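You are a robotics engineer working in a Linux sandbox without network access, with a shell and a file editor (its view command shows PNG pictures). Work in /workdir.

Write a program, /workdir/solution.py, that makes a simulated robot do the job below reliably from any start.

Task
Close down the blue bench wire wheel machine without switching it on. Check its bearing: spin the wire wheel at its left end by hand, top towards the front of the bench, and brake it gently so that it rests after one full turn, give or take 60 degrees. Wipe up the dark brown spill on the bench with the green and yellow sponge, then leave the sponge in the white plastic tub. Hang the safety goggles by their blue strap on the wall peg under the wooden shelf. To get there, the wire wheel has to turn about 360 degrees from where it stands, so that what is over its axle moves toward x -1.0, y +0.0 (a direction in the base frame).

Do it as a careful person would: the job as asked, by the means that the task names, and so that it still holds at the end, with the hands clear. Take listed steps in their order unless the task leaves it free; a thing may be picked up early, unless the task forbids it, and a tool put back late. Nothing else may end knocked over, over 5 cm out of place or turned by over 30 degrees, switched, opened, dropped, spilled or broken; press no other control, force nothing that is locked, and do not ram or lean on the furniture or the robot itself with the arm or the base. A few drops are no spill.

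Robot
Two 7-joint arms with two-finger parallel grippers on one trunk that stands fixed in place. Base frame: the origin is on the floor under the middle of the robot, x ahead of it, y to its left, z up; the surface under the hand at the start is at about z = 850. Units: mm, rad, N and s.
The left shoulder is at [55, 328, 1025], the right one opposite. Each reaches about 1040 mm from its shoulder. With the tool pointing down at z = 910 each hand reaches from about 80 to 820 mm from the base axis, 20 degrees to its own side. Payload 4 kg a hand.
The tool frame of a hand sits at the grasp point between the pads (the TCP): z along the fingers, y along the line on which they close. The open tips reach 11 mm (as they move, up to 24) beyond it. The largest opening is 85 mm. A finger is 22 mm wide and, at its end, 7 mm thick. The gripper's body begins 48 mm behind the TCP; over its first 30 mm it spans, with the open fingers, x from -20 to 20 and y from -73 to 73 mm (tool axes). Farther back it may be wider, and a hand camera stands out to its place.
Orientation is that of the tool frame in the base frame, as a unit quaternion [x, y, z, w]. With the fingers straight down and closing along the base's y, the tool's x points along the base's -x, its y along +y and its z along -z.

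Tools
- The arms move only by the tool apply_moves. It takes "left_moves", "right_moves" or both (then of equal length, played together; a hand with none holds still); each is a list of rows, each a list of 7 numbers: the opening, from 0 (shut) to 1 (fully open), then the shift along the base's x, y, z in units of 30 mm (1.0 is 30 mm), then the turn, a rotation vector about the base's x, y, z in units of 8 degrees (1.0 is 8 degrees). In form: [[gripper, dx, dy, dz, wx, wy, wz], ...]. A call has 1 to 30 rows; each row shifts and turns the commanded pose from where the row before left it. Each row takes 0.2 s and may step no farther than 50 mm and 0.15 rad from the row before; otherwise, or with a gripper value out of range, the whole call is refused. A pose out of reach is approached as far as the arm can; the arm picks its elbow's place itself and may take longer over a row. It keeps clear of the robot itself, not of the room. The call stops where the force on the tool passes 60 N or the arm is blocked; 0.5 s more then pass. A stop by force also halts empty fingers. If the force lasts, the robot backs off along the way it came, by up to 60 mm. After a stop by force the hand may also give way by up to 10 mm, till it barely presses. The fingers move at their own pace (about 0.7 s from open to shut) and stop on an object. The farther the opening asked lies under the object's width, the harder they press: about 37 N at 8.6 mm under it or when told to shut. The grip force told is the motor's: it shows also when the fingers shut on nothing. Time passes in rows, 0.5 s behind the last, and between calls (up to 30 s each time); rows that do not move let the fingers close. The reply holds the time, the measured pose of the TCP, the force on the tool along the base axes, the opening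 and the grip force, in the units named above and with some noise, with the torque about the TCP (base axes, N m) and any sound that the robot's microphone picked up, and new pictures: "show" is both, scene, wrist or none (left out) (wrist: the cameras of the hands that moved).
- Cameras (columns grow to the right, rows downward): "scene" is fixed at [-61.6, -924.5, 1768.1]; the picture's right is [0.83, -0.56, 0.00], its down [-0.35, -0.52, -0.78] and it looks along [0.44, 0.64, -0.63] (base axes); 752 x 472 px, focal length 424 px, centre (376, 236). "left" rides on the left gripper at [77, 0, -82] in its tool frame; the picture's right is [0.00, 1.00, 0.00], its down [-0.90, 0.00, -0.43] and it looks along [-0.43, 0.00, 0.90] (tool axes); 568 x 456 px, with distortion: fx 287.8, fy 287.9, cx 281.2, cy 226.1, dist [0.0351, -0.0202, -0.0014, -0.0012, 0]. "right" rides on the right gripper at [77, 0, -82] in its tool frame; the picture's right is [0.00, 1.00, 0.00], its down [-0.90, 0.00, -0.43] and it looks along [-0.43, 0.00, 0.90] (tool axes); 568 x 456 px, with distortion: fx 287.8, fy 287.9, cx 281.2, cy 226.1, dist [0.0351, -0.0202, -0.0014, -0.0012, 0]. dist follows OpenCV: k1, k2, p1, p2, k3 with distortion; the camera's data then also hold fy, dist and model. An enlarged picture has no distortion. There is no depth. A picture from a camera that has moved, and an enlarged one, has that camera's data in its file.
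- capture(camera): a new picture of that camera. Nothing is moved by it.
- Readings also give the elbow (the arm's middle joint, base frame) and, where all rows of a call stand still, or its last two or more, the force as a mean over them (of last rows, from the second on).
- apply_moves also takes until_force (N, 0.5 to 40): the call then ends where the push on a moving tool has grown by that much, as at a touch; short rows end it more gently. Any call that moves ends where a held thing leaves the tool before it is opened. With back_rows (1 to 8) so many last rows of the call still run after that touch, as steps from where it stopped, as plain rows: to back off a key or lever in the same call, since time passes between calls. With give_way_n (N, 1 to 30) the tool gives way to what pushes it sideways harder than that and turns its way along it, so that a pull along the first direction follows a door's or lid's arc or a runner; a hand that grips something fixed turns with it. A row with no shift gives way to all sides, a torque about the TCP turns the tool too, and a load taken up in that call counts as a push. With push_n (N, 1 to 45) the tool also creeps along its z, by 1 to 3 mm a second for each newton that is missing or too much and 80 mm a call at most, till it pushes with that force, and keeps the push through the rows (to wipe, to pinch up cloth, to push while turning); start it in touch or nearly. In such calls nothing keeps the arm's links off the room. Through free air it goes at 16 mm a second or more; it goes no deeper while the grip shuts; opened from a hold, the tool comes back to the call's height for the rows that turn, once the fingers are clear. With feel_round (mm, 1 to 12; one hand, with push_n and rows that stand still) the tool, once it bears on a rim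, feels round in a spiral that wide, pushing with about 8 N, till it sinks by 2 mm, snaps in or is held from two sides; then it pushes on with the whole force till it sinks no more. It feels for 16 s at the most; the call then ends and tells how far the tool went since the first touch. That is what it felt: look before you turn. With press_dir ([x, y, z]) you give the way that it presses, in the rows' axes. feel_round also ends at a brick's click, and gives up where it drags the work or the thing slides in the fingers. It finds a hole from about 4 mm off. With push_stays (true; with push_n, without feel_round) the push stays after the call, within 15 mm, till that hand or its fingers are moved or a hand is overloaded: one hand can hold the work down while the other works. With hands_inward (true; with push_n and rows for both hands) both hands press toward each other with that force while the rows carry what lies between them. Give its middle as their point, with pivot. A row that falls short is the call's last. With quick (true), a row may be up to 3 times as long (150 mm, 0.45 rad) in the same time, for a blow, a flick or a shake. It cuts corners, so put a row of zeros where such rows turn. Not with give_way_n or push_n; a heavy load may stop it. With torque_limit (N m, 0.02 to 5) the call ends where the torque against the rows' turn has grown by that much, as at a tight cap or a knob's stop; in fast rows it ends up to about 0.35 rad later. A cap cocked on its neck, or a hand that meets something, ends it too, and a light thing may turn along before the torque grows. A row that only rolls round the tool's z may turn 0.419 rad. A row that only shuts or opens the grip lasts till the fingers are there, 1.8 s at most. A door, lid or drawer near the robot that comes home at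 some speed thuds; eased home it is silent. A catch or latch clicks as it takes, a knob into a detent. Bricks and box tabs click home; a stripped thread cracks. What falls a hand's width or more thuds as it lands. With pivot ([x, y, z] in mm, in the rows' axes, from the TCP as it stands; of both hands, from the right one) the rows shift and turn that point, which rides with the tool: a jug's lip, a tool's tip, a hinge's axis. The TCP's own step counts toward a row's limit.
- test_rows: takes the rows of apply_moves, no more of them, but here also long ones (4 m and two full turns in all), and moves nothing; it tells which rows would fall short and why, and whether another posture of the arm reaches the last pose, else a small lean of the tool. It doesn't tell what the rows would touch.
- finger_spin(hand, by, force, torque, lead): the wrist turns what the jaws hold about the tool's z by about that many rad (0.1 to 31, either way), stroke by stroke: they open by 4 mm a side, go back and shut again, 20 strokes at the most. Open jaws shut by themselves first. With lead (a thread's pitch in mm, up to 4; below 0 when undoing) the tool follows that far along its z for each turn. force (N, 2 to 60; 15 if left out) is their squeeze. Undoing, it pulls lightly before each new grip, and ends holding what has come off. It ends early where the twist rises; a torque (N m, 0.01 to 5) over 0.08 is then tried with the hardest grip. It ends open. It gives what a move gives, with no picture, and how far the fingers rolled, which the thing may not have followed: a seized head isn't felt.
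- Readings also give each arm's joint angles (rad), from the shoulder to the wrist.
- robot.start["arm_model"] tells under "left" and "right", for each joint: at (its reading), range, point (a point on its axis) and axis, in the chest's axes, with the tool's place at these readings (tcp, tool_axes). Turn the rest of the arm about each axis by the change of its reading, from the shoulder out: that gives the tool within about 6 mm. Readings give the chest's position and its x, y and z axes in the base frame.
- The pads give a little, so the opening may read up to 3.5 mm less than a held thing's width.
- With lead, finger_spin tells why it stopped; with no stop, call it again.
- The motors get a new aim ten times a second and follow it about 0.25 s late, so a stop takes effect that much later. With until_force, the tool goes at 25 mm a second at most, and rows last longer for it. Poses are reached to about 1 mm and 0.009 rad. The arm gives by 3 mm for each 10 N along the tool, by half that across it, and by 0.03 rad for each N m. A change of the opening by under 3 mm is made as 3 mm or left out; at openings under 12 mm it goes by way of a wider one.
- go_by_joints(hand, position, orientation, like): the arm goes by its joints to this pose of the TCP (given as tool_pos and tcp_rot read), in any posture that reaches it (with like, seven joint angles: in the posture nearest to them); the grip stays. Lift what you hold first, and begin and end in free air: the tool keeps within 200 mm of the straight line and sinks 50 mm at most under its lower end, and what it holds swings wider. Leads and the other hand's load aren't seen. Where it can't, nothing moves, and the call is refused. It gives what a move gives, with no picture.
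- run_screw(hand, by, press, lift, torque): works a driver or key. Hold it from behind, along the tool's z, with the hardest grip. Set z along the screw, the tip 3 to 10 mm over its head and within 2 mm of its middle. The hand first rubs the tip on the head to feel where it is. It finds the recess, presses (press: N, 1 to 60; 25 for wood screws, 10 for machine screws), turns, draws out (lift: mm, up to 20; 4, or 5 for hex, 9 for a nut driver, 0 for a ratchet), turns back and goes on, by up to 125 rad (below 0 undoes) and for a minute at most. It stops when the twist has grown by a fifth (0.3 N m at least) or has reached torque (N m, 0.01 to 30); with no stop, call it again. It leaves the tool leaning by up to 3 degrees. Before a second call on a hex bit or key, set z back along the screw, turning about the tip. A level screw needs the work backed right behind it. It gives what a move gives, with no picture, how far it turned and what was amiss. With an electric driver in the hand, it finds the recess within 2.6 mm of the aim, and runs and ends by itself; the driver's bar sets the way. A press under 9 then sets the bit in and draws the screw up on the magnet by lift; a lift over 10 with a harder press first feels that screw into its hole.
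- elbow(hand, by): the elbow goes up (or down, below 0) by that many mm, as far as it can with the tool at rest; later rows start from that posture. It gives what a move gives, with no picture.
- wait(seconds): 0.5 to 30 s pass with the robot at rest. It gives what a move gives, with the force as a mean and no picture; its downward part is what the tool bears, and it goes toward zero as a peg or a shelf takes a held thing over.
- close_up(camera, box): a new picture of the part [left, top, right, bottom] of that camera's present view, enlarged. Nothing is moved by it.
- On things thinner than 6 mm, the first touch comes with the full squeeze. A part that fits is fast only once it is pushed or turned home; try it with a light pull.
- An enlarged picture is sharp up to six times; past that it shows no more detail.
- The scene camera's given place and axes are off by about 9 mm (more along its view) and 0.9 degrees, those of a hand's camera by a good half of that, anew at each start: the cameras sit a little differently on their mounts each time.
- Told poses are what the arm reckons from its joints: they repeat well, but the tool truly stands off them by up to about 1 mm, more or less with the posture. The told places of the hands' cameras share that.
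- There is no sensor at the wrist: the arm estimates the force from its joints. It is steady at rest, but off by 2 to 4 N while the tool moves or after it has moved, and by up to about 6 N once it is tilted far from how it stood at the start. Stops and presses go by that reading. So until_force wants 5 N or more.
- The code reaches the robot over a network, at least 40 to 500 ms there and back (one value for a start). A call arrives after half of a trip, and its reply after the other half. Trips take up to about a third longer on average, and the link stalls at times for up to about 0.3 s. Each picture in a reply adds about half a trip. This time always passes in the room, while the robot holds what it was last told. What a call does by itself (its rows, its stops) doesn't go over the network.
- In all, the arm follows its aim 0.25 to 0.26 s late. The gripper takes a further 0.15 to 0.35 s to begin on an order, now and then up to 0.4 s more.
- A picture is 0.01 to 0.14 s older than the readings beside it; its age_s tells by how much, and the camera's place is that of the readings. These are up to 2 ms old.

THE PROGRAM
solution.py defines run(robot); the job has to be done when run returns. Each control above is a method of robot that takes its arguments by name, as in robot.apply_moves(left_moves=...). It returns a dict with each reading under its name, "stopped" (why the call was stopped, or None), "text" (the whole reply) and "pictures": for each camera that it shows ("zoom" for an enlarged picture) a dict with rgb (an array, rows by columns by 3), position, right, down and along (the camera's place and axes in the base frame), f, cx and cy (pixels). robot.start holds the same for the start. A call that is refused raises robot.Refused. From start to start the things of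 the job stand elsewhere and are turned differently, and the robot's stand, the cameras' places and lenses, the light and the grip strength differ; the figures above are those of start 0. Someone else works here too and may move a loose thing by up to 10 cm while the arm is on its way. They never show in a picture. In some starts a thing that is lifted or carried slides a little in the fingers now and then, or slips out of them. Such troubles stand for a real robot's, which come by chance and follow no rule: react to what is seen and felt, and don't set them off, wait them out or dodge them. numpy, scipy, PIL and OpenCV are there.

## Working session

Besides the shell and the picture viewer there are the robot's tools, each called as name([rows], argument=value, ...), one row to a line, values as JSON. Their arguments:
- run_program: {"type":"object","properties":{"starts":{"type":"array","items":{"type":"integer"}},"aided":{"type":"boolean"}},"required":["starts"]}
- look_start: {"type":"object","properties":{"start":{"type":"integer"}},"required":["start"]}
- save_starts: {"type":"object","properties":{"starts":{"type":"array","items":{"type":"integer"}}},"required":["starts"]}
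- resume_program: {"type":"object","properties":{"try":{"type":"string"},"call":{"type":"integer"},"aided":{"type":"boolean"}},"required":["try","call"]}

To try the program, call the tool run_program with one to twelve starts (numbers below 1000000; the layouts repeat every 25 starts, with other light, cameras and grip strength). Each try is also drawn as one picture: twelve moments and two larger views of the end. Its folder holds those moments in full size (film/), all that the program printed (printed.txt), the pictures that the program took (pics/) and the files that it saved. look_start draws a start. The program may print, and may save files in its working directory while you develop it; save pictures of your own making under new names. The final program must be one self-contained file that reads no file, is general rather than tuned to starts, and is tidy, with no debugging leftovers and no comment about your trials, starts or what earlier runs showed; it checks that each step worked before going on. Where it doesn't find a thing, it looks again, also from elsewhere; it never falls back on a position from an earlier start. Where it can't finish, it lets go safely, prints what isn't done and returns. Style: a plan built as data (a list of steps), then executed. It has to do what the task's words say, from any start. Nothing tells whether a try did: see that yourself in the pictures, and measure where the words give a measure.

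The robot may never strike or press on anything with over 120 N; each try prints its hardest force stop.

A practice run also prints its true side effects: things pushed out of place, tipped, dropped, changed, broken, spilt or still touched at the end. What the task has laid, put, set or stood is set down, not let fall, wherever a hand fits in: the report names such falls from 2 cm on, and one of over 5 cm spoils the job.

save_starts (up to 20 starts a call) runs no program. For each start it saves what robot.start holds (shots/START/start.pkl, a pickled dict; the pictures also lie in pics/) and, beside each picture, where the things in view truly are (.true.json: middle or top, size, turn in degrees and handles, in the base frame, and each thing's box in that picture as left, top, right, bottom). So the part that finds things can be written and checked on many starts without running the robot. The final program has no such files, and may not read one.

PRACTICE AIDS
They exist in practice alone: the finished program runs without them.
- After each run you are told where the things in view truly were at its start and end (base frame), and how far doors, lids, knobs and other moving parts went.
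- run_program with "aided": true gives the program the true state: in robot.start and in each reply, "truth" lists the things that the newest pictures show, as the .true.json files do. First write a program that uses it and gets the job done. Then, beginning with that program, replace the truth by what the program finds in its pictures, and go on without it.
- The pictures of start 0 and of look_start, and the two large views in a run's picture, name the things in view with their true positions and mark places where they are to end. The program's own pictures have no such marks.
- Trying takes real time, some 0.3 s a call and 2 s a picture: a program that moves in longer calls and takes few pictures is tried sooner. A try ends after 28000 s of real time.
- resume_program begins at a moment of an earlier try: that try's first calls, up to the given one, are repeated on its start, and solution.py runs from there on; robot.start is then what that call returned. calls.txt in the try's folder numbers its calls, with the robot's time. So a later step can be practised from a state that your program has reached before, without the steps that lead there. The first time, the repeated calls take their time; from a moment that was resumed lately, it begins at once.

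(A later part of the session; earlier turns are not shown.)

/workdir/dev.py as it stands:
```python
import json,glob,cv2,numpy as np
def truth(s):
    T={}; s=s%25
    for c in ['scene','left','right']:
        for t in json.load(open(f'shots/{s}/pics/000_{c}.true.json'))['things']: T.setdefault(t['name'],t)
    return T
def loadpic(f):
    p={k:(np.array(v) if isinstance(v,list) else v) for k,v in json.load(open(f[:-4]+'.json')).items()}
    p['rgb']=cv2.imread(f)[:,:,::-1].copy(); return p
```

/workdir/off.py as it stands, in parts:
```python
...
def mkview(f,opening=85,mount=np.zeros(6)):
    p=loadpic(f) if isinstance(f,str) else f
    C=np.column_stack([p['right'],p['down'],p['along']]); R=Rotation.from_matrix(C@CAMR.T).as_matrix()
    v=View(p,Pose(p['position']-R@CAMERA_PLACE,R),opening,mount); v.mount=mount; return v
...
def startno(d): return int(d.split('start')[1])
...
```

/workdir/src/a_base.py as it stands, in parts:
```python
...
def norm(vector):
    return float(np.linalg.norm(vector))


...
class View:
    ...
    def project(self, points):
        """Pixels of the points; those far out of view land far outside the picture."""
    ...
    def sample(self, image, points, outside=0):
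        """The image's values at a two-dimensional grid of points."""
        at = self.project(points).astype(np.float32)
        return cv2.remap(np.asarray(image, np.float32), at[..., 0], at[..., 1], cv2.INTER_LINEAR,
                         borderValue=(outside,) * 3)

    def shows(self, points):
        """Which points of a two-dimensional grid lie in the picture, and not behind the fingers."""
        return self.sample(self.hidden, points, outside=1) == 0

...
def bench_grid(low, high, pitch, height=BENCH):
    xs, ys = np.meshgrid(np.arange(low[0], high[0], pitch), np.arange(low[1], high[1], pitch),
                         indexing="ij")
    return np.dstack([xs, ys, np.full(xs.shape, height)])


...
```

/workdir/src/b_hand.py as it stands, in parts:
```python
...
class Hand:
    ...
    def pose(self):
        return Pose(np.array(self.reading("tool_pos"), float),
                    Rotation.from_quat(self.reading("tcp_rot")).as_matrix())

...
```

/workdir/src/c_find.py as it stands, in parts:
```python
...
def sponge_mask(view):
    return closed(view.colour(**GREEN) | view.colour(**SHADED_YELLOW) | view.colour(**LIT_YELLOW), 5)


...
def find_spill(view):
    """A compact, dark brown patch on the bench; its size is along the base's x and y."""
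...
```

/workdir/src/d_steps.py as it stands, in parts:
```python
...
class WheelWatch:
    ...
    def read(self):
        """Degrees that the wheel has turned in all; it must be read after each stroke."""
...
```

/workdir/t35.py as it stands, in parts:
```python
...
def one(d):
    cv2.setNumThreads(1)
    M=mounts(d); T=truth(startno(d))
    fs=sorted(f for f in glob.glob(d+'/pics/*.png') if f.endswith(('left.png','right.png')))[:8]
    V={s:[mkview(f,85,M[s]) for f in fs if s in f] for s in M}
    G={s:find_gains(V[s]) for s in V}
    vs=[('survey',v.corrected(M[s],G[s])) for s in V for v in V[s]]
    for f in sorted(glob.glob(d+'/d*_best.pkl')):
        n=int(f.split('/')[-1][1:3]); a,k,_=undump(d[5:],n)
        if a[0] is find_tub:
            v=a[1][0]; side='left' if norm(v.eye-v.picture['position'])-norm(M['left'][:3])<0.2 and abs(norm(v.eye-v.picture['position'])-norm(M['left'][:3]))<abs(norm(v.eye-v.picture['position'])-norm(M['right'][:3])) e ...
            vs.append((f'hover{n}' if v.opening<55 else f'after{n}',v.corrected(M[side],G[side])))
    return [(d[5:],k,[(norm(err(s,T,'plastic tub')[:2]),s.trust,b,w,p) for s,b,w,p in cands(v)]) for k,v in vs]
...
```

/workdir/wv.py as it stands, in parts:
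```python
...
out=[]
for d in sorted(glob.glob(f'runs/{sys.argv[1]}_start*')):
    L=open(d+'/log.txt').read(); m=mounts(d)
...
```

run_program(starts=[2000,2001,2002,2004,2005,2007,2009,2010,2011,2013,2014,2015])

```text
start 2000: the program ran to its end; ended at 381 s after 180 calls; force stops 0; side effects: none; picture: runs/048_start2000/film.png
truly, at the start (base frame, mm): wire wheel middle [700.0, -348.0, 980.0], turned to 0.0 degrees (shut 0.0, open 360.0); sponge middle [279.0, -116.0, 866.0]; plastic tub middle [355.0, 245.0, 873.0], turned -82.0 degrees; safety goggles middle [334.0, -629.0, 887.0], turned 11.0 degrees; wall peg top [860.0, -300.0, 1304.0], turned -90.0 degrees; steel bar middle [490.0, -220.0, 856.0], turned -90.0 degrees; sanding block middle [530.0, 471.0, 865.0], turned -10.0 degrees; steel bar middle [540.0, -220.0, 856.0], turned -87.0 degrees; hammer middle [530.0, 251.0, 866.0], turned -86.0 degrees; wire wheel switch middle [617.0, -438.0, 885.0], turned to -0.0 degrees (shut 0.0, open 35.0); cross screwdriver middle [630.0, 311.0, 865.0], turned -82.0 degrees; flat screwdriver middle [690.0, 311.0, 865.0], turned -93.0 degrees; tape measure middle [530.0, -29.0, 883.0], turned -70.0 degrees; washer middle [672.0, -181.0, 865.0], turned 128.0 degrees; nut middle [665.0, -151.0, 868.0], turned -121.0 degrees; nut middle [700.0, -195.0, 868.0], turned 139.0 degrees
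truly, at the end (base frame, mm): wire wheel middle [700.0, -348.0, 980.0], turned to 361.3 degrees (shut 0.0, open 360.0); sponge middle [350.0, 254.0, 870.0]; plastic tub middle [353.0, 244.0, 873.0], turned -82.0 degrees; safety goggles middle [823.0, -302.0, 1226.0], turned -84.0 degrees; wall peg top [860.0, -300.0, 1304.0], turned -90.0 degrees; sanding block middle [530.0, 471.0, 865.0], turned -10.0 degrees
truly, parts that move: wire wheel turns from 0 (shut) to 360 (open) degrees: 0 at the start, -1.7 to 361.3 on the way, 361.3 at the end; wire wheel switch turns from 0 (shut) to 35 (open) degrees: -0 at the start, -0 to -0 on the way, -0 at the end
All is done.

start 2001: the program ran to its end; ended at 350 s after 173 calls; force stops 0; side effects: none; picture: runs/048_start2001/film.png
truly, at the start (base frame, mm): wire wheel middle [700.0, -98.0, 980.0], turned to 0.0 degrees (shut 0.0, open 360.0); sponge middle [277.0, 80.0, 866.0]; plastic tub middle [360.0, 334.0, 873.0], turned -92.0 degrees; safety goggles middle [528.0, -339.0, 887.0], turned 58.0 degrees; tape measure middle [495.0, 250.0, 883.0], turned -70.0 degrees; hammer middle [495.0, 530.0, 866.0], turned -86.0 degrees; pliers middle [607.0, 348.0, 858.0], turned -85.0 degrees; wire wheel switch middle [617.0, -188.0, 885.0], turned to -0.0 degrees (shut 0.0, open 35.0); wing nut middle [649.0, 152.0, 874.0], turned -157.0 degrees; nut middle [630.0, 128.0, 868.0], turned -121.0 degrees; steel bar middle [490.0, 30.0, 856.0], turned -90.0 degrees; cross screwdriver middle [595.0, 590.0, 865.0], turned -82.0 degrees; washer middle [637.0, 98.0, 865.0], turned 128.0 degrees; steel bar middle [540.0, 30.0, 856.0], turned -87.0 degrees; nut middle [681.0, 152.0, 868.0],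 turned -84.0 degrees; bolt middle [663.0, 122.0, 873.0], turned 90.0 degrees
truly, at the end (base frame, mm): wire wheel middle [700.0, -98.0, 980.0], turned to 349.7 degrees (shut 0.0, open 360.0); sponge middle [358.0, 322.0, 870.0]; plastic tub middle [359.0, 334.0, 873.0], turned -92.0 degrees; safety goggles middle [822.0, -51.0, 1225.0], turned -82.0 degrees; hammer middle [495.0, 530.0, 866.0], turned -86.0 degrees
truly, parts that move: wire wheel turns from 0 (shut) to 360 (open) degrees: 0 at the start, -0.8 to 350 on the way, 349.7 at the end; wire wheel switch turns from 0 (shut) to 35 (open) degrees: -0 at the start, -0 to -0 on the way, -0 at the end
All is done.

start 2002: the program ran to its end; ended at 386 s after 176 calls; force stops 0; side effects: none; picture: runs/048_start2002/film.png
truly, at the start (base frame, mm): wire wheel middle [800.0, -48.0, 980.0], turned to 0.0 degrees (shut 0.0, open 360.0); sponge middle [367.0, 151.0, 866.0]; plastic tub middle [404.0, 359.0, 873.0], turned 157.0 degrees; safety goggles middle [562.0, -274.0, 887.0], turned 56.0 degrees; tape measure middle [630.0, 263.0, 883.0], turned -70.0 degrees; hammer middle [630.0, 543.0, 866.0], turned -86.0 degrees; steel bar middle [590.0, 80.0, 856.0], turned -90.0 degrees
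truly, at the end (base frame, mm): wire wheel middle [800.0, -48.0, 980.0], turned to 360.3 degrees (shut 0.0, open 360.0); sponge middle [412.0, 355.0, 870.0]; plastic tub middle [403.0, 359.0, 873.0], turned 157.0 degrees; safety goggles middle [924.0, -2.0, 1226.0], turned -78.0 degrees
truly, parts that move: wire wheel turns from 0 (shut) to 360 (open) degrees: 0 at the start, -1.1 to 360.3 on the way, 360.3 at the end; wire wheel switch turns from 0 (shut) to 35 (open) degrees: -0 at the start, -0 to -0 on the way, -0 at the end
All is done.

start 2004: the program ran to its end; ended at 376 s after 175 calls; force stops 0; side effects: none; picture: runs/048_start2004/film.png
truly, at the start (base frame, mm): wire wheel middle [800.0, -48.0, 980.0], turned to 0.0 degrees (shut 0.0, open 360.0); sponge middle [441.0, 105.0, 866.0]; plastic tub middle [411.0, 311.0, 873.0], turned 165.0 degrees; safety goggles middle [510.0, -318.0, 887.0], turned -119.0 degrees; tape measure middle [585.0, 300.0, 883.0], turned -70.0 degrees; hammer middle [585.0, 580.0, 866.0], turned -86.0 degrees; pliers middle [697.0, 398.0, 858.0], turned -85.0 degrees; steel bar middle [590.0, 80.0, 856.0], turned -90.0 degrees
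truly, at the end (base frame, mm): wire wheel middle [800.0, -48.0, 980.0], turned to 347.3 degrees (shut 0.0, open 360.0); sponge middle [419.0, 309.0, 870.0]; plastic tub middle [410.0, 311.0, 873.0], turned 165.0 degrees; safety goggles middle [923.0, -1.0, 1225.0], turned -85.0 degrees
truly, parts that move: wire wheel turns from 0 (shut) to 360 (open) degrees: 0 at the start, -1.3 to 347.3 on the way, 347.3 at the end; wire wheel switch turns from 0 (shut) to 35 (open) degrees: -0 at the start, -0 to -0 on the way, -0 at the end
All is done.

start 2005: the program ran to its end; ended at 354 s after 189 calls; force stops 0; side effects: none; picture: runs/048_start2005/film.png
truly, at the start (base frame, mm): wire wheel middle [700.0, -348.0, 980.0], turned to 0.0 degrees (shut 0.0, open 360.0); sponge middle [265.0, -112.0, 866.0]; plastic tub middle [254.0, 285.0, 873.0], turned 86.0 degrees; safety goggles middle [288.0, -489.0, 887.0], turned -166.0 degrees; wall peg top [860.0, -300.0, 1304.0], turned -90.0 degrees; steel bar middle [490.0, -220.0, 856.0], turned -90.0 degrees; hammer middle [493.0, 280.0, 866.0], turned -86.0 degrees; sanding block middle [493.0, 500.0, 865.0], turned -10.0 degrees; steel bar middle [540.0, -220.0, 856.0], turned -87.0 degrees; cross screwdriver middle [593.0, 340.0, 865.0], turned -82.0 degrees; wire wheel switch middle [617.0, -438.0, 885.0], turned to -0.0 degrees (shut 0.0, open 35.0); flat screwdriver middle [653.0, 340.0, 865.0], turned -93.0 degrees; washer middle [635.0, -152.0, 865.0], turned 128.0 degrees; pliers middle [605.0, 98.0, 858.0], turned -85.0 degrees; nut middle [628.0, -122.0, 868.0], turned -121.0 degrees; nut middle [663.0, -166.0, 868.0], turned 139.0 degrees
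truly, at the end (base frame, mm): wire wheel middle [700.0, -348.0, 980.0], turned to 359.8 degrees (shut 0.0, open 360.0); sponge middle [256.0, 293.0, 870.0]; plastic tub middle [254.0, 285.0, 873.0], turned 86.0 degrees; safety goggles middle [826.0, -302.0, 1225.0], turned -81.0 degrees; wall peg top [860.0, -300.0, 1304.0], turned -90.0 degrees; sanding block middle [493.0, 500.0, 865.0], turned -10.0 degrees
truly, parts that move: wire wheel turns from 0 (shut) to 360 (open) degrees: 0 at the start, -1.8 to 359.8 on the way, 359.8 at the end; wire wheel switch turns from 0 (shut) to 35 (open) degrees: -0 at the start, -0 to -0 on the way, -0 at the end
All is done.

start 2007: the program ran to its end; ended at 360 s after 181 calls; force stops 0; side effects: none; picture: runs/048_start2007/film.png
truly, at the start (base frame, mm): wire wheel middle [750.0, -198.0, 980.0], turned to 0.0 degrees (shut 0.0, open 360.0); sponge middle [308.0, -14.0, 866.0]; plastic tub middle [328.0, 360.0, 873.0], turned -126.0 degrees; safety goggles middle [497.0, -407.0, 887.0], turned -60.0 degrees; wall peg top [910.0, -150.0, 1304.0], turned -90.0 degrees; hammer middle [580.0, 487.0, 866.0], turned -86.0 degrees; tape measure middle [580.0, 207.0, 883.0], turned -70.0 degrees; wire wheel switch middle [667.0, -288.0, 885.0], turned to -0.0 degrees (shut 0.0, open 35.0); pliers middle [692.0, 305.0, 858.0], turned -85.0 degrees; steel bar middle [540.0, -70.0, 856.0], turned -90.0 degrees; steel bar middle [590.0, -70.0, 856.0], turned -87.0 degrees
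truly, at the end (base frame, mm): wire wheel middle [750.0, -198.0, 980.0], turned to 348.1 degrees (shut 0.0, open 360.0); sponge middle [334.0, 371.0, 870.0]; plastic tub middle [327.0, 360.0, 873.0], turned -126.0 degrees; safety goggles middle [869.0, -151.0, 1225.0], turned -87.0 degrees; wall peg top [910.0, -150.0, 1304.0], turned -90.0 degrees
truly, parts that move: wire wheel turns from 0 (shut) to 360 (open) degrees: 0 at the start, -1.5 to 349.1 on the way, 348.1 at the end; wire wheel switch turns from 0 (shut) to 35 (open) degrees: -0 at the start, -0 to -0 on the way, -0 at the end
All is done.

start 2009: the program ran to its end; ended at 314 s after 173 calls; force stops 0; side effects: none; picture: runs/048_start2009/film.png
truly, at the start (base frame, mm): wire wheel middle [750.0, -98.0, 980.0], turned to 0.0 degrees (shut 0.0, open 360.0); sponge middle [379.0, 112.0, 866.0]; plastic tub middle [363.0, 288.0, 873.0], turned -152.0 degrees; safety goggles middle [460.0, -305.0, 887.0], turned -97.0 degrees; hammer middle [580.0, 493.0, 866.0], turned -86.0 degrees; tape measure middle [580.0, 213.0, 883.0], turned -70.0 degrees; wire wheel switch middle [667.0, -188.0, 885.0], turned to -0.0 degrees (shut 0.0, open 35.0); pliers middle [692.0, 311.0, 858.0], turned -85.0 degrees; steel bar middle [540.0, 30.0, 856.0], turned -90.0 degrees
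truly, at the end (base frame, mm): wire wheel middle [750.0, -98.0, 980.0], turned to 351.8 degrees (shut 0.0, open 360.0); sponge middle [374.0, 292.0, 870.0]; plastic tub middle [362.0, 286.0, 873.0], turned -152.0 degrees; safety goggles middle [878.0, -51.0, 1226.0], turned -82.0 degrees
truly, parts that move: wire wheel turns from 0 (shut) to 360 (open) degrees: 0 at the start, -0.6 to 351.8 on the way, 351.8 at the end; wire wheel switch turns from 0 (shut) to 35 (open) degrees: -0 at the start, -0 to -0 on the way, -0 at the end
All is done.

start 2010: the program ran to its end; ended at 320 s after 168 calls; force stops 0; side effects: none; picture: runs/048_start2010/film.png
truly, at the start (base frame, mm): wire wheel middle [750.0, -298.0, 980.0], turned to 0.0 degrees (shut 0.0, open 360.0); sponge middle [342.0, -71.0, 866.0]; plastic tub middle [415.0, 305.0, 873.0], turned -65.0 degrees; safety goggles middle [368.0, -545.0, 887.0], turned 160.0 degrees; steel bar middle [540.0, -170.0, 856.0], turned -90.0 degrees; hammer middle [580.0, 289.0, 866.0], turned -86.0 degrees; sanding block middle [580.0, 509.0, 865.0], turned -10.0 degrees; wire wheel switch middle [667.0, -388.0, 885.0], turned to -0.0 degrees (shut 0.0, open 35.0); steel bar middle [590.0, -170.0, 856.0], turned -87.0 degrees; cross screwdriver middle [680.0, 349.0, 865.0], turned -82.0 degrees
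truly, at the end (base frame, mm): wire wheel middle [750.0, -298.0, 980.0], turned to 359.5 degrees (shut 0.0, open 360.0); sponge middle [412.0, 315.0, 870.0]; plastic tub middle [415.0, 304.0, 873.0], turned -65.0 degrees; safety goggles middle [877.0, -252.0, 1226.0], turned -82.0 degrees
truly, parts that move: wire wheel turns from 0 (shut) to 360 (open) degrees: 0 at the start, -1.1 to 359.5 on the way, 359.5 at the end; wire wheel switch turns from 0 (shut) to 35 (open) degrees: -0 at the start, -0 to -0 on the way, -0 at the end
All is done.

start 2011: the program ran to its end; ended at 382 s after 194 calls; force stops 0; side effects: none; picture: runs/048_start2011/film.png
truly, at the start (base frame, mm): wire wheel middle [650.0, -398.0, 980.0], turned to 0.0 degrees (shut 0.0, open 360.0); sponge middle [209.0, -195.0, 866.0]; plastic tub middle [219.0, -27.0, 873.0], turned 8.0 degrees; safety goggles middle [289.0, -599.0, 887.0], turned 35.0 degrees; steel bar middle [440.0, -270.0, 856.0], turned -90.0 degrees; sanding block middle [480.0, 417.0, 865.0], turned -10.0 degrees; steel bar middle [490.0, -270.0, 856.0], turned -87.0 degrees; cross screwdriver middle [580.0, 257.0, 865.0], turned -82.0 degrees; wire wheel switch middle [567.0, -488.0, 885.0], turned to -0.0 degrees (shut 0.0, open 35.0); tape measure middle [480.0, -83.0, 883.0], turned -70.0 degrees; hammer middle [480.0, 197.0, 866.0], turned -86.0 degrees; washer middle [622.0, -235.0, 865.0], turned 128.0 degrees; nut middle [615.0, -205.0, 868.0], turned -121.0 degrees; flat screwdriver middle [640.0, 257.0, 865.0], turned -93.0 degrees; nut middle [650.0, -249.0, 868.0], turned 139.0 degrees; bolt middle [648.0, -211.0, 873.0], turned 90.0 degrees
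truly, at the end (base frame, mm): wire wheel middle [650.0, -398.0, 980.0], turned to 361.1 degrees (shut 0.0, open 360.0); sponge middle [231.0, -25.0, 870.0]; plastic tub middle [218.0, -27.0, 873.0], turned 8.0 degrees; safety goggles middle [773.0, -351.0, 1226.0], turned -86.0 degrees; sanding block middle [480.0, 417.0, 865.0], turned -10.0 degrees; wire wheel switch middle [567.0, -488.0, 885.0], turned to -0.0 degrees (shut 0.0, open 35.0); steel bar middle [440.0, -270.0, 856.0], turned -90.0 degrees
truly, parts that move: wire wheel turns from 0 (shut) to 360 (open) degrees: 0 at the start, -0.7 to 361.1 on the way, 361.1 at the end; wire wheel switch turns from 0 (shut) to 35 (open) degrees: -0 at the start, -0 to -0 on the way, -0 at the end
All is done.

start 2013: the program ran to its end; ended at 336 s after 181 calls; force stops 0; side effects: none; picture: runs/048_start2013/film.png
truly, at the start (base frame, mm): wire wheel middle [650.0, -148.0, 980.0], turned to 0.0 degrees (shut 0.0, open 360.0); sponge middle [216.0, -16.0, 866.0]; plastic tub middle [230.0, 430.0, 873.0], turned -145.0 degrees; safety goggles middle [483.0, -360.0, 887.0], turned 118.0 degrees; tape measure middle [480.0, 234.0, 883.0], turned -70.0 degrees; hammer middle [480.0, 514.0, 866.0], turned -86.0 degrees; wire wheel switch middle [567.0, -238.0, 885.0], turned to -0.0 degrees (shut 0.0, open 35.0); pliers middle [592.0, 332.0, 858.0], turned -85.0 degrees; wing nut middle [634.0, 136.0, 874.0], turned -157.0 degrees; cross screwdriver middle [580.0, 574.0, 865.0], turned -82.0 degrees; nut middle [615.0, 112.0, 868.0], turned -121.0 degrees; steel bar middle [440.0, -20.0, 856.0], turned -90.0 degrees; steel bar middle [490.0, -20.0, 856.0], turned -87.0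 degrees; nut middle [666.0, 136.0, 868.0], turned -84.0 degrees; washer middle [622.0, 82.0, 865.0], turned 128.0 degrees; bolt middle [648.0, 106.0, 873.0], turned 90.0 degrees
truly, at the end (base frame, mm): wire wheel middle [650.0, -148.0, 980.0], turned to 356.3 degrees (shut 0.0, open 360.0); sponge middle [234.0, 433.0, 870.0]; plastic tub middle [232.0, 431.0, 873.0], turned -145.0 degrees; safety goggles middle [780.0, -104.0, 1226.0], turned -76.0 degrees; hammer middle [480.0, 514.0, 866.0], turned -86.0 degrees
truly, parts that move: wire wheel turns from 0 (shut) to 360 (open) degrees: 0 at the start, -0.6 to 356.4 on the way, 356.3 at the end; wire wheel switch turns from 0 (shut) to 35 (open) degrees: -0 at the start, -0 to -0 on the way, -0 at the end
All is done.

start 2014: the program ran to its end; ended at 347 s after 183 calls; force stops 0; side effects: none; picture: runs/048_start2014/film.png
truly, at the start (base frame, mm): wire wheel middle [650.0, -298.0, 980.0], turned to 0.0 degrees (shut 0.0, open 360.0); sponge middle [329.0, -15.0, 866.0]; plastic tub middle [246.0, 144.0, 873.0], turned -13.0 degrees; safety goggles middle [372.0, -450.0, 887.0], turned 173.0 degrees; hammer middle [480.0, 360.0, 866.0], turned -86.0 degrees; wire wheel switch middle [567.0, -388.0, 885.0], turned to -0.0 degrees (shut 0.0, open 35.0); steel bar middle [440.0, -170.0, 856.0], turned -90.0 degrees; steel bar middle [490.0, -170.0, 856.0], turned -87.0 degrees; cross screwdriver middle [580.0, 420.0, 865.0], turned -82.0 degrees; tape measure middle [480.0, 80.0, 883.0], turned -70.0 degrees; pliers middle [592.0, 178.0, 858.0], turned -85.0 degrees; sanding block middle [480.0, 580.0, 865.0], turned -10.0 degrees; flat screwdriver middle [640.0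, 420.0, 865.0], turned -93.0 degrees; wire brush middle [710.0, 430.0, 870.0], turned -88.0 degrees; washer middle [622.0, -72.0, 865.0], turned 128.0 degrees
truly, at the end (base frame, mm): wire wheel middle [650.0, -298.0, 980.0], turned to 345.7 degrees (shut 0.0, open 360.0); sponge middle [258.0, 143.0, 870.0]; plastic tub middle [245.0, 145.0, 873.0], turned -12.0 degrees; safety goggles middle [780.0, -252.0, 1226.0], turned -80.0 degrees; sanding block middle [480.0, 580.0, 865.0], turned -10.0 degrees; wire wheel switch middle [567.0, -388.0, 885.0], turned to -0.0 degrees (shut 0.0, open 35.0)
truly, parts that move: wire wheel turns from 0 (shut) to 360 (open) degrees: 0 at the start, 0 to 347.3 on the way, 345.7 at the end; wire wheel switch turns from 0 (shut) to 35 (open) degrees: -0 at the start, -0 to -0 on the way, -0 at the end
All is done.

start 2015: the program ran to its end; ended at 333 s after 182 calls; force stops 0; side effects: none; picture: runs/048_start2015/film.png
truly, at the start (base frame, mm): wire wheel middle [750.0, -148.0, 980.0], turned to 0.0 degrees (shut 0.0, open 360.0); sponge middle [321.0, 58.0, 866.0]; plastic tub middle [399.0, 419.0, 873.0], turned -126.0 degrees; safety goggles middle [586.0, -418.0, 887.0], turned 58.0 degrees; hammer middle [580.0, 449.0, 866.0], turned -86.0 degrees; tape measure middle [580.0, 169.0, 883.0], turned -70.0 degrees; wire wheel switch middle [667.0, -238.0, 885.0], turned to -0.0 degrees (shut 0.0, open 35.0); pliers middle [692.0, 267.0, 858.0], turned -85.0 degrees; cross screwdriver middle [680.0, 509.0, 865.0], turned -82.0 degrees; steel bar middle [540.0, -20.0, 856.0], turned -90.0 degrees
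truly, at the end (base frame, mm): wire wheel middle [750.0, -148.0, 980.0], turned to 360.2 degrees (shut 0.0, open 360.0); sponge middle [404.0, 429.0, 870.0]; plastic tub middle [398.0, 419.0, 873.0], turned -125.0 degrees; safety goggles middle [874.0, -101.0, 1226.0], turned -84.0 degrees
truly, parts that move: wire wheel turns from 0 (shut) to 360 (open) degrees: 0 at the start, -2 to 360.2 on the way, 360.2 at the end; wire wheel switch turns from 0 (shut) to 35 (open) degrees: -0 at the start, -0 to -0 on the way, -0 at the end
All is done.
```

```bash
cd /workdir && ls runs/048_start2000/film | tr '\n' ' '; cat > spillchk.py <<'EOF'
"""top view of the spill's place, before and after, from a run's own hand pictures"""
import sys
from off import *
tiles=[]
for d in sorted(glob.glob(f'runs/{sys.argv[1]}_start*'),key=startno):
    fs=[f for f in sorted(glob.glob(d+'/pics/*.png')) if f.endswith(('left.png','right.png'))]
    vs=[mkview(f) for f in fs]
    best=None
    for v in vs[:12]:
        v.gains=1.0
        for s in find_spill(v):
            if best is None or s.trust>best[0].trust: best=(s,v)
    s,v0=best; c=s.pose.p
    g=bench_grid(c[:2]-100,c[:2]+100,1.25)[::-1,::-1]
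    def ok(v): return v.shows(g[30:-30,30:-30]).mean()>0.97 and v.eye[2]<1450 and not sponge_mask(v)[tuple(v.project(c).astype(int)[::-1].clip(0,455))]
    late=[v for v in vs[12:] if ok(v)]
    t=np.hstack([v.sample(v.rgb,g) for v in (v0,late[-1])]).astype(np.uint8)[...,::-1].copy()
    cv2.putText(t,str(startno(d)),(4,16),0,0.55,(0,255,255),1); tiles.append(cv2.copyMakeBorder(t,2,2,3,3,cv2.BORDER_CONSTANT,value=(255,255,255)))
while len(tiles)%3: tiles.append(0*tiles[0])
cv2.imwrite('v/m.png',np.vstack([np.hstack(tiles[i:i+3]) for i in range(0,len(tiles),3)]))
EOF
python spillchk.py 048
```

```text
00_0s.png 01_25s.png 02_53s.png 03_88s.png 04_107s.png 05_127s.png 06_158s.png 07_189s.png 08_227s.png 09_270s.png 10_337s.png 11_381s.png Traceback (most recent call last):
  File "/workdir/spillchk.py", line 17, in <module>
    t=np.hstack([v.sample(v.rgb,g) for v in (v0,late[-1])]).astype(np.uint8)[...,::-1].copy()
                                                ~~~~^^^^
IndexError: list index out of range
```

View /workdir/v/m.png

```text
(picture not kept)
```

```bash
cd /workdir && python - <<'EOF'
s=open('spillchk.py').read()
i,j=s.index('    def ok(v)'),s.index('    t=np.hstack')
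s=s[:i]+"    late=[min(vs[9:],key=lambda v: norm(v.tool.p+85*v.tool.R[:,0]-c-215*Z))]\n"+s[j:]
open('spillchk.py','w').write(s)
EOF
rm v/m.png; python spillchk.py 048
```

```text
Traceback (most recent call last):
  File "/workdir/spillchk.py", line 19, in <module>
    cv2.imwrite('v/m.png',np.vstack([np.hstack(tiles[i:i+3]) for i in range(0,len(tiles),3)]))
                                     ~~~~~~~~~^^^^^^^^^^^^^^
ValueError: all the input array dimensions except for the concatenation axis must match exactly, but along dimension 0, the array at index 0 has size 164 and the array at index 2 has size 165
```

View /workdir/v/m.png

```text
The path /workdir/v/m.png does not exist. Please provide a valid path.
```

```bash
cd /workdir && sed -i 's/1.25)\[::-1,::-1\]/1.25)[:160,:160][::-1,::-1]/' spillchk.py && python spillchk.py 048 && ls -la v/m.png
```

```text
-rw-r--r-- 1 agent agent 766014 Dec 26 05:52 v/m.png
```

View /workdir/v/m.png

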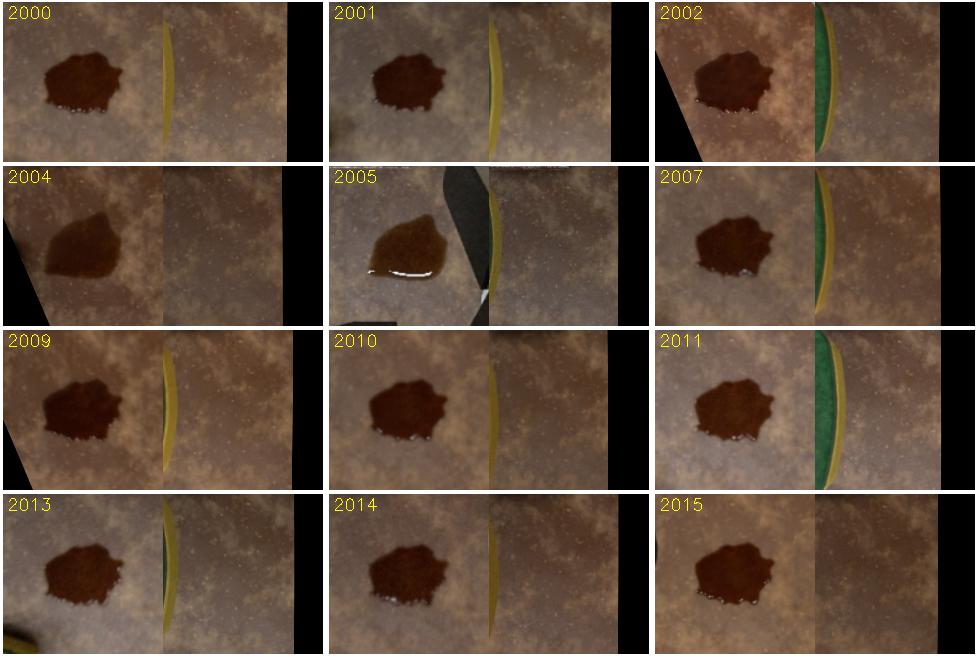

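run_program(starts=[2003,2006,2008,2012,2016,2017,2018,2019,2020,2021,2022,2023])

```text
start 2003: the program ran to its end; ended at 354 s after 189 calls; force stops 0; side effects: none; picture: runs/049_start2003/film.png
truly, at the start (base frame, mm): wire wheel middle [700.0, -148.0, 980.0], turned to 0.0 degrees (shut 0.0, open 360.0); sponge middle [388.0, -2.0, 866.0]; plastic tub middle [266.0, 411.0, 873.0], turned -99.0 degrees; safety goggles middle [587.0, -465.0, 887.0], turned -154.0 degrees; tape measure middle [530.0, 254.0, 883.0], turned -70.0 degrees; hammer middle [530.0, 534.0, 866.0], turned -86.0 degrees; wire wheel switch middle [617.0, -238.0, 885.0], turned to -0.0 degrees (shut 0.0, open 35.0); pliers middle [642.0, 352.0, 858.0], turned -85.0 degrees; steel bar middle [490.0, -20.0, 856.0], turned -90.0 degrees; nut middle [665.0, 132.0, 868.0], turned -121.0 degrees; wing nut middle [684.0, 156.0, 874.0], turned -157.0 degrees; steel bar middle [540.0, -20.0, 856.0], turned -87.0 degrees
truly, at the end (base frame, mm): wire wheel middle [700.0, -148.0, 980.0], turned to 359.9 degrees (shut 0.0, open 360.0); sponge middle [265.0, 422.0, 870.0]; plastic tub middle [264.0, 410.0, 873.0], turned -99.0 degrees; safety goggles middle [820.0, -100.0, 1225.0], turned -83.0 degrees; hammer middle [530.0, 534.0, 866.0], turned -86.0 degrees
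truly, parts that move: wire wheel turns from 0 (shut) to 360 (open) degrees: 0 at the start, -1.3 to 359.9 on the way, 359.9 at the end; wire wheel switch turns from 0 (shut) to 35 (open) degrees: -0 at the start, -0 to -0 on the way, -0 at the end
All is done.

start 2006: the program ran to its end; ended at 331 s after 187 calls; force stops 0; side effects: none; picture: runs/049_start2006/film.png
truly, at the start (base frame, mm): wire wheel middle [650.0, -148.0, 980.0], turned to 0.0 degrees (shut 0.0, open 360.0); sponge middle [192.0, 19.0, 866.0]; plastic tub middle [242.0, 405.0, 873.0], turned 145.0 degrees; safety goggles middle [305.0, -331.0, 887.0], turned 30.0 degrees; hammer middle [494.0, 480.0, 866.0], turned -86.0 degrees; tape measure middle [495.0, 200.0, 883.0], turned -70.0 degrees; wire wheel switch middle [567.0, -238.0, 885.0], turned to -0.0 degrees (shut 0.0, open 35.0); pliers middle [606.0, 298.0, 858.0], turned -85.0 degrees; cross screwdriver middle [594.0, 540.0, 865.0], turned -82.0 degrees; steel bar middle [440.0, -20.0, 856.0], turned -90.0 degrees; steel bar middle [490.0, -20.0, 856.0], turned -87.0 degrees; wing nut middle [648.0, 102.0, 874.0], turned -157.0 degrees; flat screwdriver middle [654.0, 540.0, 865.0], turned -93.0 degrees; nut middle [629.0, 78.0, 868.0], turned -121.0 degrees
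truly, at the end (base frame, mm): wire wheel middle [650.0, -148.0, 980.0], turned to 359.9 degrees (shut 0.0, open 360.0); sponge middle [250.0, 398.0, 870.0]; plastic tub middle [242.0, 405.0, 873.0], turned 145.0 degrees; safety goggles middle [777.0, -102.0, 1226.0], turned -89.0 degrees; hammer middle [494.0, 480.0, 866.0], turned -86.0 degrees
truly, parts that move: wire wheel turns from 0 (shut) to 360 (open) degrees: 0 at the start, -1 to 360.7 on the way, 359.9 at the end; wire wheel switch turns from 0 (shut) to 35 (open) degrees: -0 at the start, -0 to -0 on the way, -0 at the end
All is done.

start 2008: the program ran to its end; ended at 405 s after 195 calls; force stops 0; side effects: none; picture: runs/049_start2008/film.png
truly, at the start (base frame, mm): wire wheel middle [650.0, -148.0, 980.0], turned to 0.0 degrees (shut 0.0, open 360.0); sponge middle [200.0, 66.0, 866.0]; plastic tub middle [245.0, 378.0, 873.0], turned 141.0 degrees; safety goggles middle [328.0, -412.0, 887.0], turned -106.0 degrees; tape measure middle [480.0, 246.0, 883.0], turned -70.0 degrees; hammer middle [480.0, 526.0, 866.0], turned -86.0 degrees; wire wheel switch middle [567.0, -238.0, 885.0], turned to -0.0 degrees (shut 0.0, open 35.0); pliers middle [592.0, 344.0, 858.0], turned -85.0 degrees; wing nut middle [634.0, 148.0, 874.0], turned -157.0 degrees; steel bar middle [440.0, -20.0, 856.0], turned -90.0 degrees; cross screwdriver middle [580.0, 586.0, 865.0], turned -82.0 degrees; steel bar middle [490.0, -20.0, 856.0], turned -87.0 degrees; washer middle [622.0, 94.0, 865.0], turned 128.0 degrees; bolt middle [648.0, 118.0, 873.0], turned 90.0 degrees; steel parts dish middle [650.0, 116.0, 871.0], turned -90.0 degrees
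truly, at the end (base frame, mm): wire wheel middle [650.0, -148.0, 980.0], turned to 361.8 degrees (shut 0.0, open 360.0); sponge middle [233.0, 384.0, 870.0]; plastic tub middle [244.0, 378.0, 873.0], turned 141.0 degrees; safety goggles middle [773.0, -101.0, 1226.0], turned -85.0 degrees; hammer middle [480.0, 526.0, 866.0], turned -86.0 degrees
truly, parts that move: wire wheel turns from 0 (shut) to 360 (open) degrees: 0 at the start, -0.3 to 361.8 on the way, 361.8 at the end; wire wheel switch turns from 0 (shut) to 35 (open) degrees: -0 at the start, -0 to -0 on the way, -0 at the end
All is done.

start 2012: the program ran to its end; ended at 324 s after 161 calls; force stops 0; side effects: none; picture: runs/049_start2012/film.png
truly, at the start (base frame, mm): wire wheel middle [850.0, -98.0, 980.0], turned to 0.0 degrees (shut 0.0, open 360.0); sponge middle [518.0, 160.0, 866.0]; plastic tub middle [435.0, 367.0, 873.0], turned -52.0 degrees; safety goggles middle [480.0, -388.0, 887.0], turned 173.0 degrees; tape measure middle [628.0, 250.0, 883.0], turned -70.0 degrees; hammer middle [628.0, 530.0, 866.0], turned -86.0 degrees
truly, at the end (base frame, mm): wire wheel middle [850.0, -98.0, 980.0], turned to 360.0 degrees (shut 0.0, open 360.0); sponge middle [441.0, 355.0, 870.0]; plastic tub middle [434.0, 367.0, 873.0], turned -52.0 degrees; safety goggles middle [976.0, -51.0, 1225.0], turned -82.0 degrees
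truly, parts that move: wire wheel turns from 0 (shut) to 360 (open) degrees: 0 at the start, -1.1 to 360 on the way, 360 at the end; wire wheel switch turns from 0 (shut) to 35 (open) degrees: -0 at the start, -0 to -0 on the way, -0 at the end
All is done.

start 2016: the program ran to its end; ended at 334 s after 166 calls; force stops 0; side effects: none; picture: runs/049_start2016/film.png
truly, at the start (base frame, mm): wire wheel middle [700.0, -348.0, 980.0], turned to 0.0 degrees (shut 0.0, open 360.0); sponge middle [250.0, -264.0, 866.0]; plastic tub middle [325.0, 31.0, 873.0], turned 101.0 degrees; safety goggles middle [388.0, -646.0, 887.0], turned -47.0 degrees; steel bar middle [490.0, -220.0, 856.0], turned -90.0 degrees; hammer middle [474.0, 280.0, 866.0], turned -86.0 degrees; sanding block middle [474.0, 500.0, 865.0], turned -10.0 degrees; cross screwdriver middle [574.0, 340.0, 865.0], turned -82.0 degrees; steel bar middle [540.0, -220.0, 856.0], turned -87.0 degrees; wire wheel switch middle [617.0, -438.0, 885.0], turned to -0.0 degrees (shut 0.0, open 35.0); flat screwdriver middle [634.0, 340.0, 865.0], turned -93.0 degrees; washer middle [616.0, -152.0, 865.0], turned 128.0 degrees; pliers middle [586.0, 98.0, 858.0], turned -85.0 degrees; nut middle [609.0, -122.0, 868.0], turned -121.0 degrees; nut middle [644.0, -166.0, 868.0], turned 139.0 degrees; wire brush middle [704.0, 350.0, 870.0], turned -88.0 degrees
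truly, at the end (base frame, mm): wire wheel middle [700.0, -348.0, 980.0], turned to 356.4 degrees (shut 0.0, open 360.0); sponge middle [324.0, 43.0, 870.0]; plastic tub middle [326.0, 30.0, 873.0], turned 101.0 degrees; safety goggles middle [826.0, -301.0, 1225.0], turned -80.0 degrees
truly, parts that move: wire wheel turns from 0 (shut) to 360 (open) degrees: 0 at the start, -1.4 to 357.2 on the way, 356.4 at the end; wire wheel switch turns from 0 (shut) to 35 (open) degrees: -0 at the start, -0 to -0 on the way, -0 at the end
All is done.

start 2017: the program ran to its end; ended at 357 s after 188 calls; force stops 0; side effects: none; picture: runs/049_start2017/film.png
truly, at the start (base frame, mm): wire wheel middle [650.0, -198.0, 980.0], turned to 0.0 degrees (shut 0.0, open 360.0); sponge middle [307.0, -41.0, 866.0]; plastic tub middle [223.0, 206.0, 873.0], turned 49.0 degrees; safety goggles middle [543.0, -498.0, 887.0], turned -104.0 degrees; wall peg top [810.0, -150.0, 1304.0], turned -90.0 degrees; hammer middle [453.0, 430.0, 866.0], turned -86.0 degrees; wire wheel switch middle [567.0, -288.0, 885.0], turned to -0.0 degrees (shut 0.0, open 35.0); tape measure middle [453.0, 150.0, 883.0], turned -70.0 degrees; pliers middle [565.0, 248.0, 858.0], turned -85.0 degrees; cross screwdriver middle [553.0, 490.0, 865.0], turned -82.0 degrees; steel bar middle [440.0, -70.0, 856.0], turned -90.0 degrees; flat screwdriver middle [613.0, 490.0, 865.0], turned -93.0 degrees; steel bar middle [490.0, -70.0, 856.0], turned -87.0 degrees; sanding block middle [453.0, 650.0, 865.0], turned -10.0 degrees; wire brush middle [683.0, 500.0, 870.0], turned -88.0 degrees; wing nut middle [607.0, 52.0, 874.0], turned -157.0 degrees
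truly, at the end (base frame, mm): wire wheel middle [650.0, -198.0, 980.0], turned to 357.3 degrees (shut 0.0, open 360.0); sponge middle [215.0, 197.0, 870.0]; plastic tub middle [223.0, 206.0, 873.0], turned 49.0 degrees; safety goggles middle [776.0, -153.0, 1226.0], turned -89.0 degrees; wall peg top [810.0, -150.0, 1304.0], turned -90.0 degrees; hammer middle [453.0, 430.0, 866.0], turned -86.0 degrees; sanding block middle [453.0, 650.0, 865.0], turned -10.0 degrees; cross screwdriver middle [553.0, 490.0, 865.0], turned -82.0 degrees
truly, parts that move: wire wheel turns from 0 (shut) to 360 (open) degrees: 0 at the start, -0.6 to 357.4 on the way, 357.3 at the end; wire wheel switch turns from 0 (shut) to 35 (open) degrees: -0 at the start, -0 to -0 on the way, -0 at the end
All is done.

start 2018: the program ran to its end; ended at 369 s after 181 calls; force stops 0; side effects: none; picture: runs/049_start2018/film.png
truly, at the start (base frame, mm): wire wheel middle [700.0, -248.0, 980.0], turned to 0.0 degrees (shut 0.0, open 360.0); sponge middle [322.0, 85.0, 866.0]; plastic tub middle [351.0, 259.0, 873.0], turned 156.0 degrees; safety goggles middle [416.0, -484.0, 887.0], turned -151.0 degrees; hammer middle [530.0, 411.0, 866.0], turned -86.0 degrees; wire wheel switch middle [617.0, -338.0, 885.0], turned to -0.0 degrees (shut 0.0, open 35.0); tape measure middle [530.0, 131.0, 883.0], turned -70.0 degrees; steel bar middle [490.0, -120.0, 856.0], turned -90.0 degrees; steel bar middle [540.0, -120.0, 856.0], turned -87.0 degrees; pliers middle [642.0, 229.0, 858.0], turned -85.0 degrees; cross screwdriver middle [630.0, 471.0, 865.0], turned -82.0 degrees; sanding block middle [530.0, 631.0, 865.0], turned -10.0 degrees; flat screwdriver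 middle [690.0, 471.0, 865.0], turned -93.0 degrees
truly, at the end (base frame, mm): wire wheel middle [700.0, -248.0, 980.0], turned to 361.3 degrees (shut 0.0, open 360.0); sponge middle [360.0, 251.0, 870.0]; plastic tub middle [349.0, 258.0, 873.0], turned 156.0 degrees; safety goggles middle [828.0, -201.0, 1226.0], turned -81.0 degrees
truly, parts that move: wire wheel turns from 0 (shut) to 360 (open) degrees: 0 at the start, -1.5 to 362.1 on the way, 361.3 at the end; wire wheel switch turns from 0 (shut) to 35 (open) degrees: -0 at the start, -0 to -0 on the way, -0 at the end
All is done.

start 2019: the program ran to its end; ended at 336 s after 179 calls; force stops 0; side effects: none; picture: runs/049_start2019/film.png
truly, at the start (base frame, mm): wire wheel middle [700.0, -98.0, 980.0], turned to 0.0 degrees (shut 0.0, open 360.0); sponge middle [296.0, 117.0, 866.0]; plastic tub middle [297.0, 399.0, 873.0], turned -30.0 degrees; safety goggles middle [407.0, -393.0, 887.0], turned -47.0 degrees; tape measure middle [530.0, 290.0, 883.0], turned -70.0 degrees; hammer middle [530.0, 570.0, 866.0], turned -86.0 degrees; wire wheel switch middle [617.0, -188.0, 885.0], turned to -0.0 degrees (shut 0.0, open 35.0); pliers middle [642.0, 388.0, 858.0], turned -85.0 degrees; nut middle [665.0, 168.0, 868.0], turned -121.0 degrees; steel bar middle [490.0, 30.0, 856.0], turned -90.0 degrees; wing nut middle [684.0, 192.0, 874.0], turned -157.0 degrees; steel bar middle [540.0, 30.0, 856.0], turned -87.0 degrees; washer middle [672.0, 138.0, 865.0], turned 128.0 degrees
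truly, at the end (base frame, mm): wire wheel middle [700.0, -98.0, 980.0], turned to 360.1 degrees (shut 0.0, open 360.0); sponge middle [307.0, 392.0, 870.0]; plastic tub middle [296.0, 399.0, 873.0], turned -30.0 degrees; safety goggles middle [828.0, -51.0, 1225.0], turned -80.0 degrees; hammer middle [530.0, 570.0, 866.0], turned -86.0 degrees
truly, parts that move: wire wheel turns from 0 (shut) to 360 (open) degrees: 0 at the start, -0.9 to 360.5 on the way, 360.1 at the end; wire wheel switch turns from 0 (shut) to 35 (open) degrees: -0 at the start, -0 to -0 on the way, -0 at the end
All is done.

start 2020: the program ran to its end; ended at 346 s after 184 calls; force stops 0; side effects: none; picture: runs/049_start2020/film.png
truly, at the start (base frame, mm): wire wheel middle [800.0, -248.0, 980.0], turned to 0.0 degrees (shut 0.0, open 360.0); sponge middle [421.0, -19.0, 866.0]; plastic tub middle [370.0, 381.0, 873.0], turned 54.0 degrees; safety goggles middle [517.0, -468.0, 887.0], turned 176.0 degrees; hammer middle [630.0, 423.0, 866.0], turned -86.0 degrees; tape measure middle [630.0, 144.0, 883.0], turned -70.0 degrees; steel bar middle [590.0, -120.0, 856.0], turned -90.0 degrees; wire wheel switch middle [717.0, -338.0, 885.0], turned to -0.0 degrees (shut 0.0, open 35.0); steel bar middle [640.0, -120.0, 856.0], turned -87.0 degrees
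truly, at the end (base frame, mm): wire wheel middle [800.0, -248.0, 980.0], turned to 352.0 degrees (shut 0.0, open 360.0); sponge middle [376.0, 392.0, 870.0]; plastic tub middle [369.0, 381.0, 873.0], turned 54.0 degrees; safety goggles middle [925.0, -203.0, 1226.0], turned -84.0 degrees
truly, parts that move: wire wheel turns from 0 (shut) to 360 (open) degrees: 0 at the start, -1.7 to 352.5 on the way, 352 at the end; wire wheel switch turns from 0 (shut) to 35 (open) degrees: -0 at the start, -0 to -0 on the way, -0 at the end
All is done.

start 2021: the program ran to its end; ended at 488 s after 207 calls; force stops 0; side effects: none; picture: runs/049_start2021/film.png
truly, at the start (base frame, mm): wire wheel middle [850.0, -198.0, 980.0], turned to 0.0 degrees (shut 0.0, open 360.0); sponge middle [438.0, -69.0, 866.0]; plastic tub middle [419.0, 257.0, 873.0], turned 123.0 degrees; safety goggles middle [681.0, -414.0, 887.0], turned -6.0 degrees; hammer middle [680.0, 471.0, 866.0], turned -86.0 degrees; tape measure middle [680.0, 191.0, 883.0], turned -70.0 degrees
truly, at the end (base frame, mm): wire wheel middle [850.0, -198.0, 980.0], turned to 359.8 degrees (shut 0.0, open 360.0); sponge middle [414.0, 269.0, 870.0]; plastic tub middle [419.0, 256.0, 873.0], turned 123.0 degrees; safety goggles middle [968.0, -151.0, 1226.0], turned -86.0 degrees
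truly, parts that move: wire wheel turns from 0 (shut) to 360 (open) degrees: 0 at the start, -2 to 359.8 on the way, 359.8 at the end; wire wheel switch turns from 0 (shut) to 35 (open) degrees: -0 at the start, -0 to -0 on the way, -0 at the end
Could not yet hang the goggles on the peg: the goggles left the right hand.
All is done.

start 2022: the program ran to its end; ended at 337 s after 186 calls; force stops 0; side effects: none; picture: runs/049_start2022/film.png
truly, at the start (base frame, mm): wire wheel middle [750.0, -198.0, 980.0], turned to 0.0 degrees (shut 0.0, open 360.0); sponge middle [410.0, -42.0, 866.0]; plastic tub middle [350.0, 426.0, 873.0], turned 124.0 degrees; safety goggles middle [512.0, -497.0, 887.0], turned -14.0 degrees; hammer middle [526.0, 430.0, 866.0], turned -86.0 degrees; tape measure middle [527.0, 150.0, 883.0], turned -70.0 degrees; pliers middle [638.0, 248.0, 858.0], turned -85.0 degrees; wire wheel switch middle [667.0, -288.0, 885.0], turned to -0.0 degrees (shut 0.0, open 35.0); cross screwdriver middle [626.0, 490.0, 865.0], turned -82.0 degrees; steel bar middle [540.0, -70.0, 856.0], turned -90.0 degrees; steel bar middle [590.0, -70.0, 856.0], turned -87.0 degrees; sanding block middle [526.0, 650.0, 865.0], turned -10.0 degrees; flat screwdriver middle [686.0, 490.0, 865.0], turned -93.0 degrees
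truly, at the end (base frame, mm): wire wheel middle [750.0, -198.0, 980.0], turned to 361.4 degrees (shut 0.0, open 360.0); sponge middle [357.0, 416.0, 870.0]; plastic tub middle [350.0, 426.0, 873.0], turned 124.0 degrees; safety goggles middle [871.0, -151.0, 1226.0], turned -84.0 degrees; hammer middle [526.0, 430.0, 866.0], turned -86.0 degrees
truly, parts that move: wire wheel turns from 0 (shut) to 360 (open) degrees: 0 at the start, -0.8 to 361.4 on the way, 361.4 at the end; wire wheel switch turns from 0 (shut) to 35 (open) degrees: -0 at the start, -0 to -0 on the way, -0 at the end
All is done.

start 2023: the program ran to its end; ended at 346 s after 180 calls; force stops 0; side effects: none; picture: runs/049_start2023/film.png
truly, at the start (base frame, mm): wire wheel middle [650.0, -98.0, 980.0], turned to 0.0 degrees (shut 0.0, open 360.0); sponge middle [191.0, 29.0, 866.0]; plastic tub middle [329.0, 199.0, 873.0], turned -90.0 degrees; safety goggles middle [455.0, -308.0, 887.0], turned -122.0 degrees; wall peg top [810.0, -50.0, 1304.0], turned -90.0 degrees; tape measure middle [455.0, 250.0, 883.0], turned -70.0 degrees; hammer middle [455.0, 530.0, 866.0], turned -86.0 degrees; pliers middle [567.0, 348.0, 858.0], turned -85.0 degrees; wire wheel switch middle [567.0, -188.0, 885.0], turned to -0.0 degrees (shut 0.0, open 35.0); steel bar middle [440.0, 30.0, 856.0], turned -90.0 degrees; cross screwdriver middle [555.0, 590.0, 865.0], turned -82.0 degrees; washer middle [597.0, 98.0, 865.0], turned 128.0 degrees; bolt middle [623.0, 122.0, 873.0], turned 90.0 degrees; steel parts dish middle [625.0, 120.0, 871.0], turned -90.0 degrees; steel bar middle [490.0, 30.0, 856.0], turned -87.0 degrees; nut middle [647.0, 112.0, 873.0],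 turned -129.0 degrees
truly, at the end (base frame, mm): wire wheel middle [650.0, -98.0, 980.0], turned to 360.0 degrees (shut 0.0, open 360.0); sponge middle [327.0, 188.0, 870.0]; plastic tub middle [329.0, 199.0, 873.0], turned -91.0 degrees; safety goggles middle [777.0, -53.0, 1226.0], turned -90.0 degrees; wall peg top [810.0, -50.0, 1304.0], turned -90.0 degrees; hammer middle [455.0, 530.0, 866.0], turned -86.0 degrees; tape measure middle [455.0, 250.0, 883.0], turned -70.0 degrees
truly, parts that move: wire wheel turns from 0 (shut) to 360 (open) degrees: 0 at the start, 0 to 360 on the way, 360 at the end; wire wheel switch turns from 0 (shut) to 35 (open) degrees: -0 at the start, -0 to -0 on the way, -0 at the end
All is done.
```

run_program(starts=[2024])

```text
start 2024: the program ran to its end; ended at 354 s after 189 calls; force stops 0; side effects: none; picture: runs/050_start2024/film.png
truly, at the start (base frame, mm): wire wheel middle [750.0, -198.0, 980.0], turned to 0.0 degrees (shut 0.0, open 360.0); sponge middle [446.0, -50.0, 866.0]; plastic tub middle [418.0, 437.0, 873.0], turned 115.0 degrees; safety goggles middle [518.0, -330.0, 887.0], turned 103.0 degrees; hammer middle [580.0, 476.0, 866.0], turned -86.0 degrees; tape measure middle [580.0, 196.0, 883.0], turned -70.0 degrees; wire wheel switch middle [667.0, -288.0, 885.0], turned to -0.0 degrees (shut 0.0, open 35.0); pliers middle [692.0, 294.0, 858.0], turned -85.0 degrees; steel bar middle [540.0, -70.0, 856.0], turned -90.0 degrees; steel bar middle [590.0, -70.0, 856.0], turned -87.0 degrees
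truly, at the end (base frame, mm): wire wheel middle [750.0, -198.0, 980.0], turned to 360.5 degrees (shut 0.0, open 360.0); sponge middle [421.0, 426.0, 870.0]; plastic tub middle [417.0, 437.0, 873.0], turned 115.0 degrees; safety goggles middle [877.0, -154.0, 1226.0], turned -78.0 degrees
truly, parts that move: wire wheel turns from 0 (shut) to 360 (open) degrees: 0 at the start, -1.2 to 360.5 on the way, 360.5 at the end; wire wheel switch turns from 0 (shut) to 35 (open) degrees: -0 at the start, -0 to -0 on the way, -0 at the end
All is done.
```

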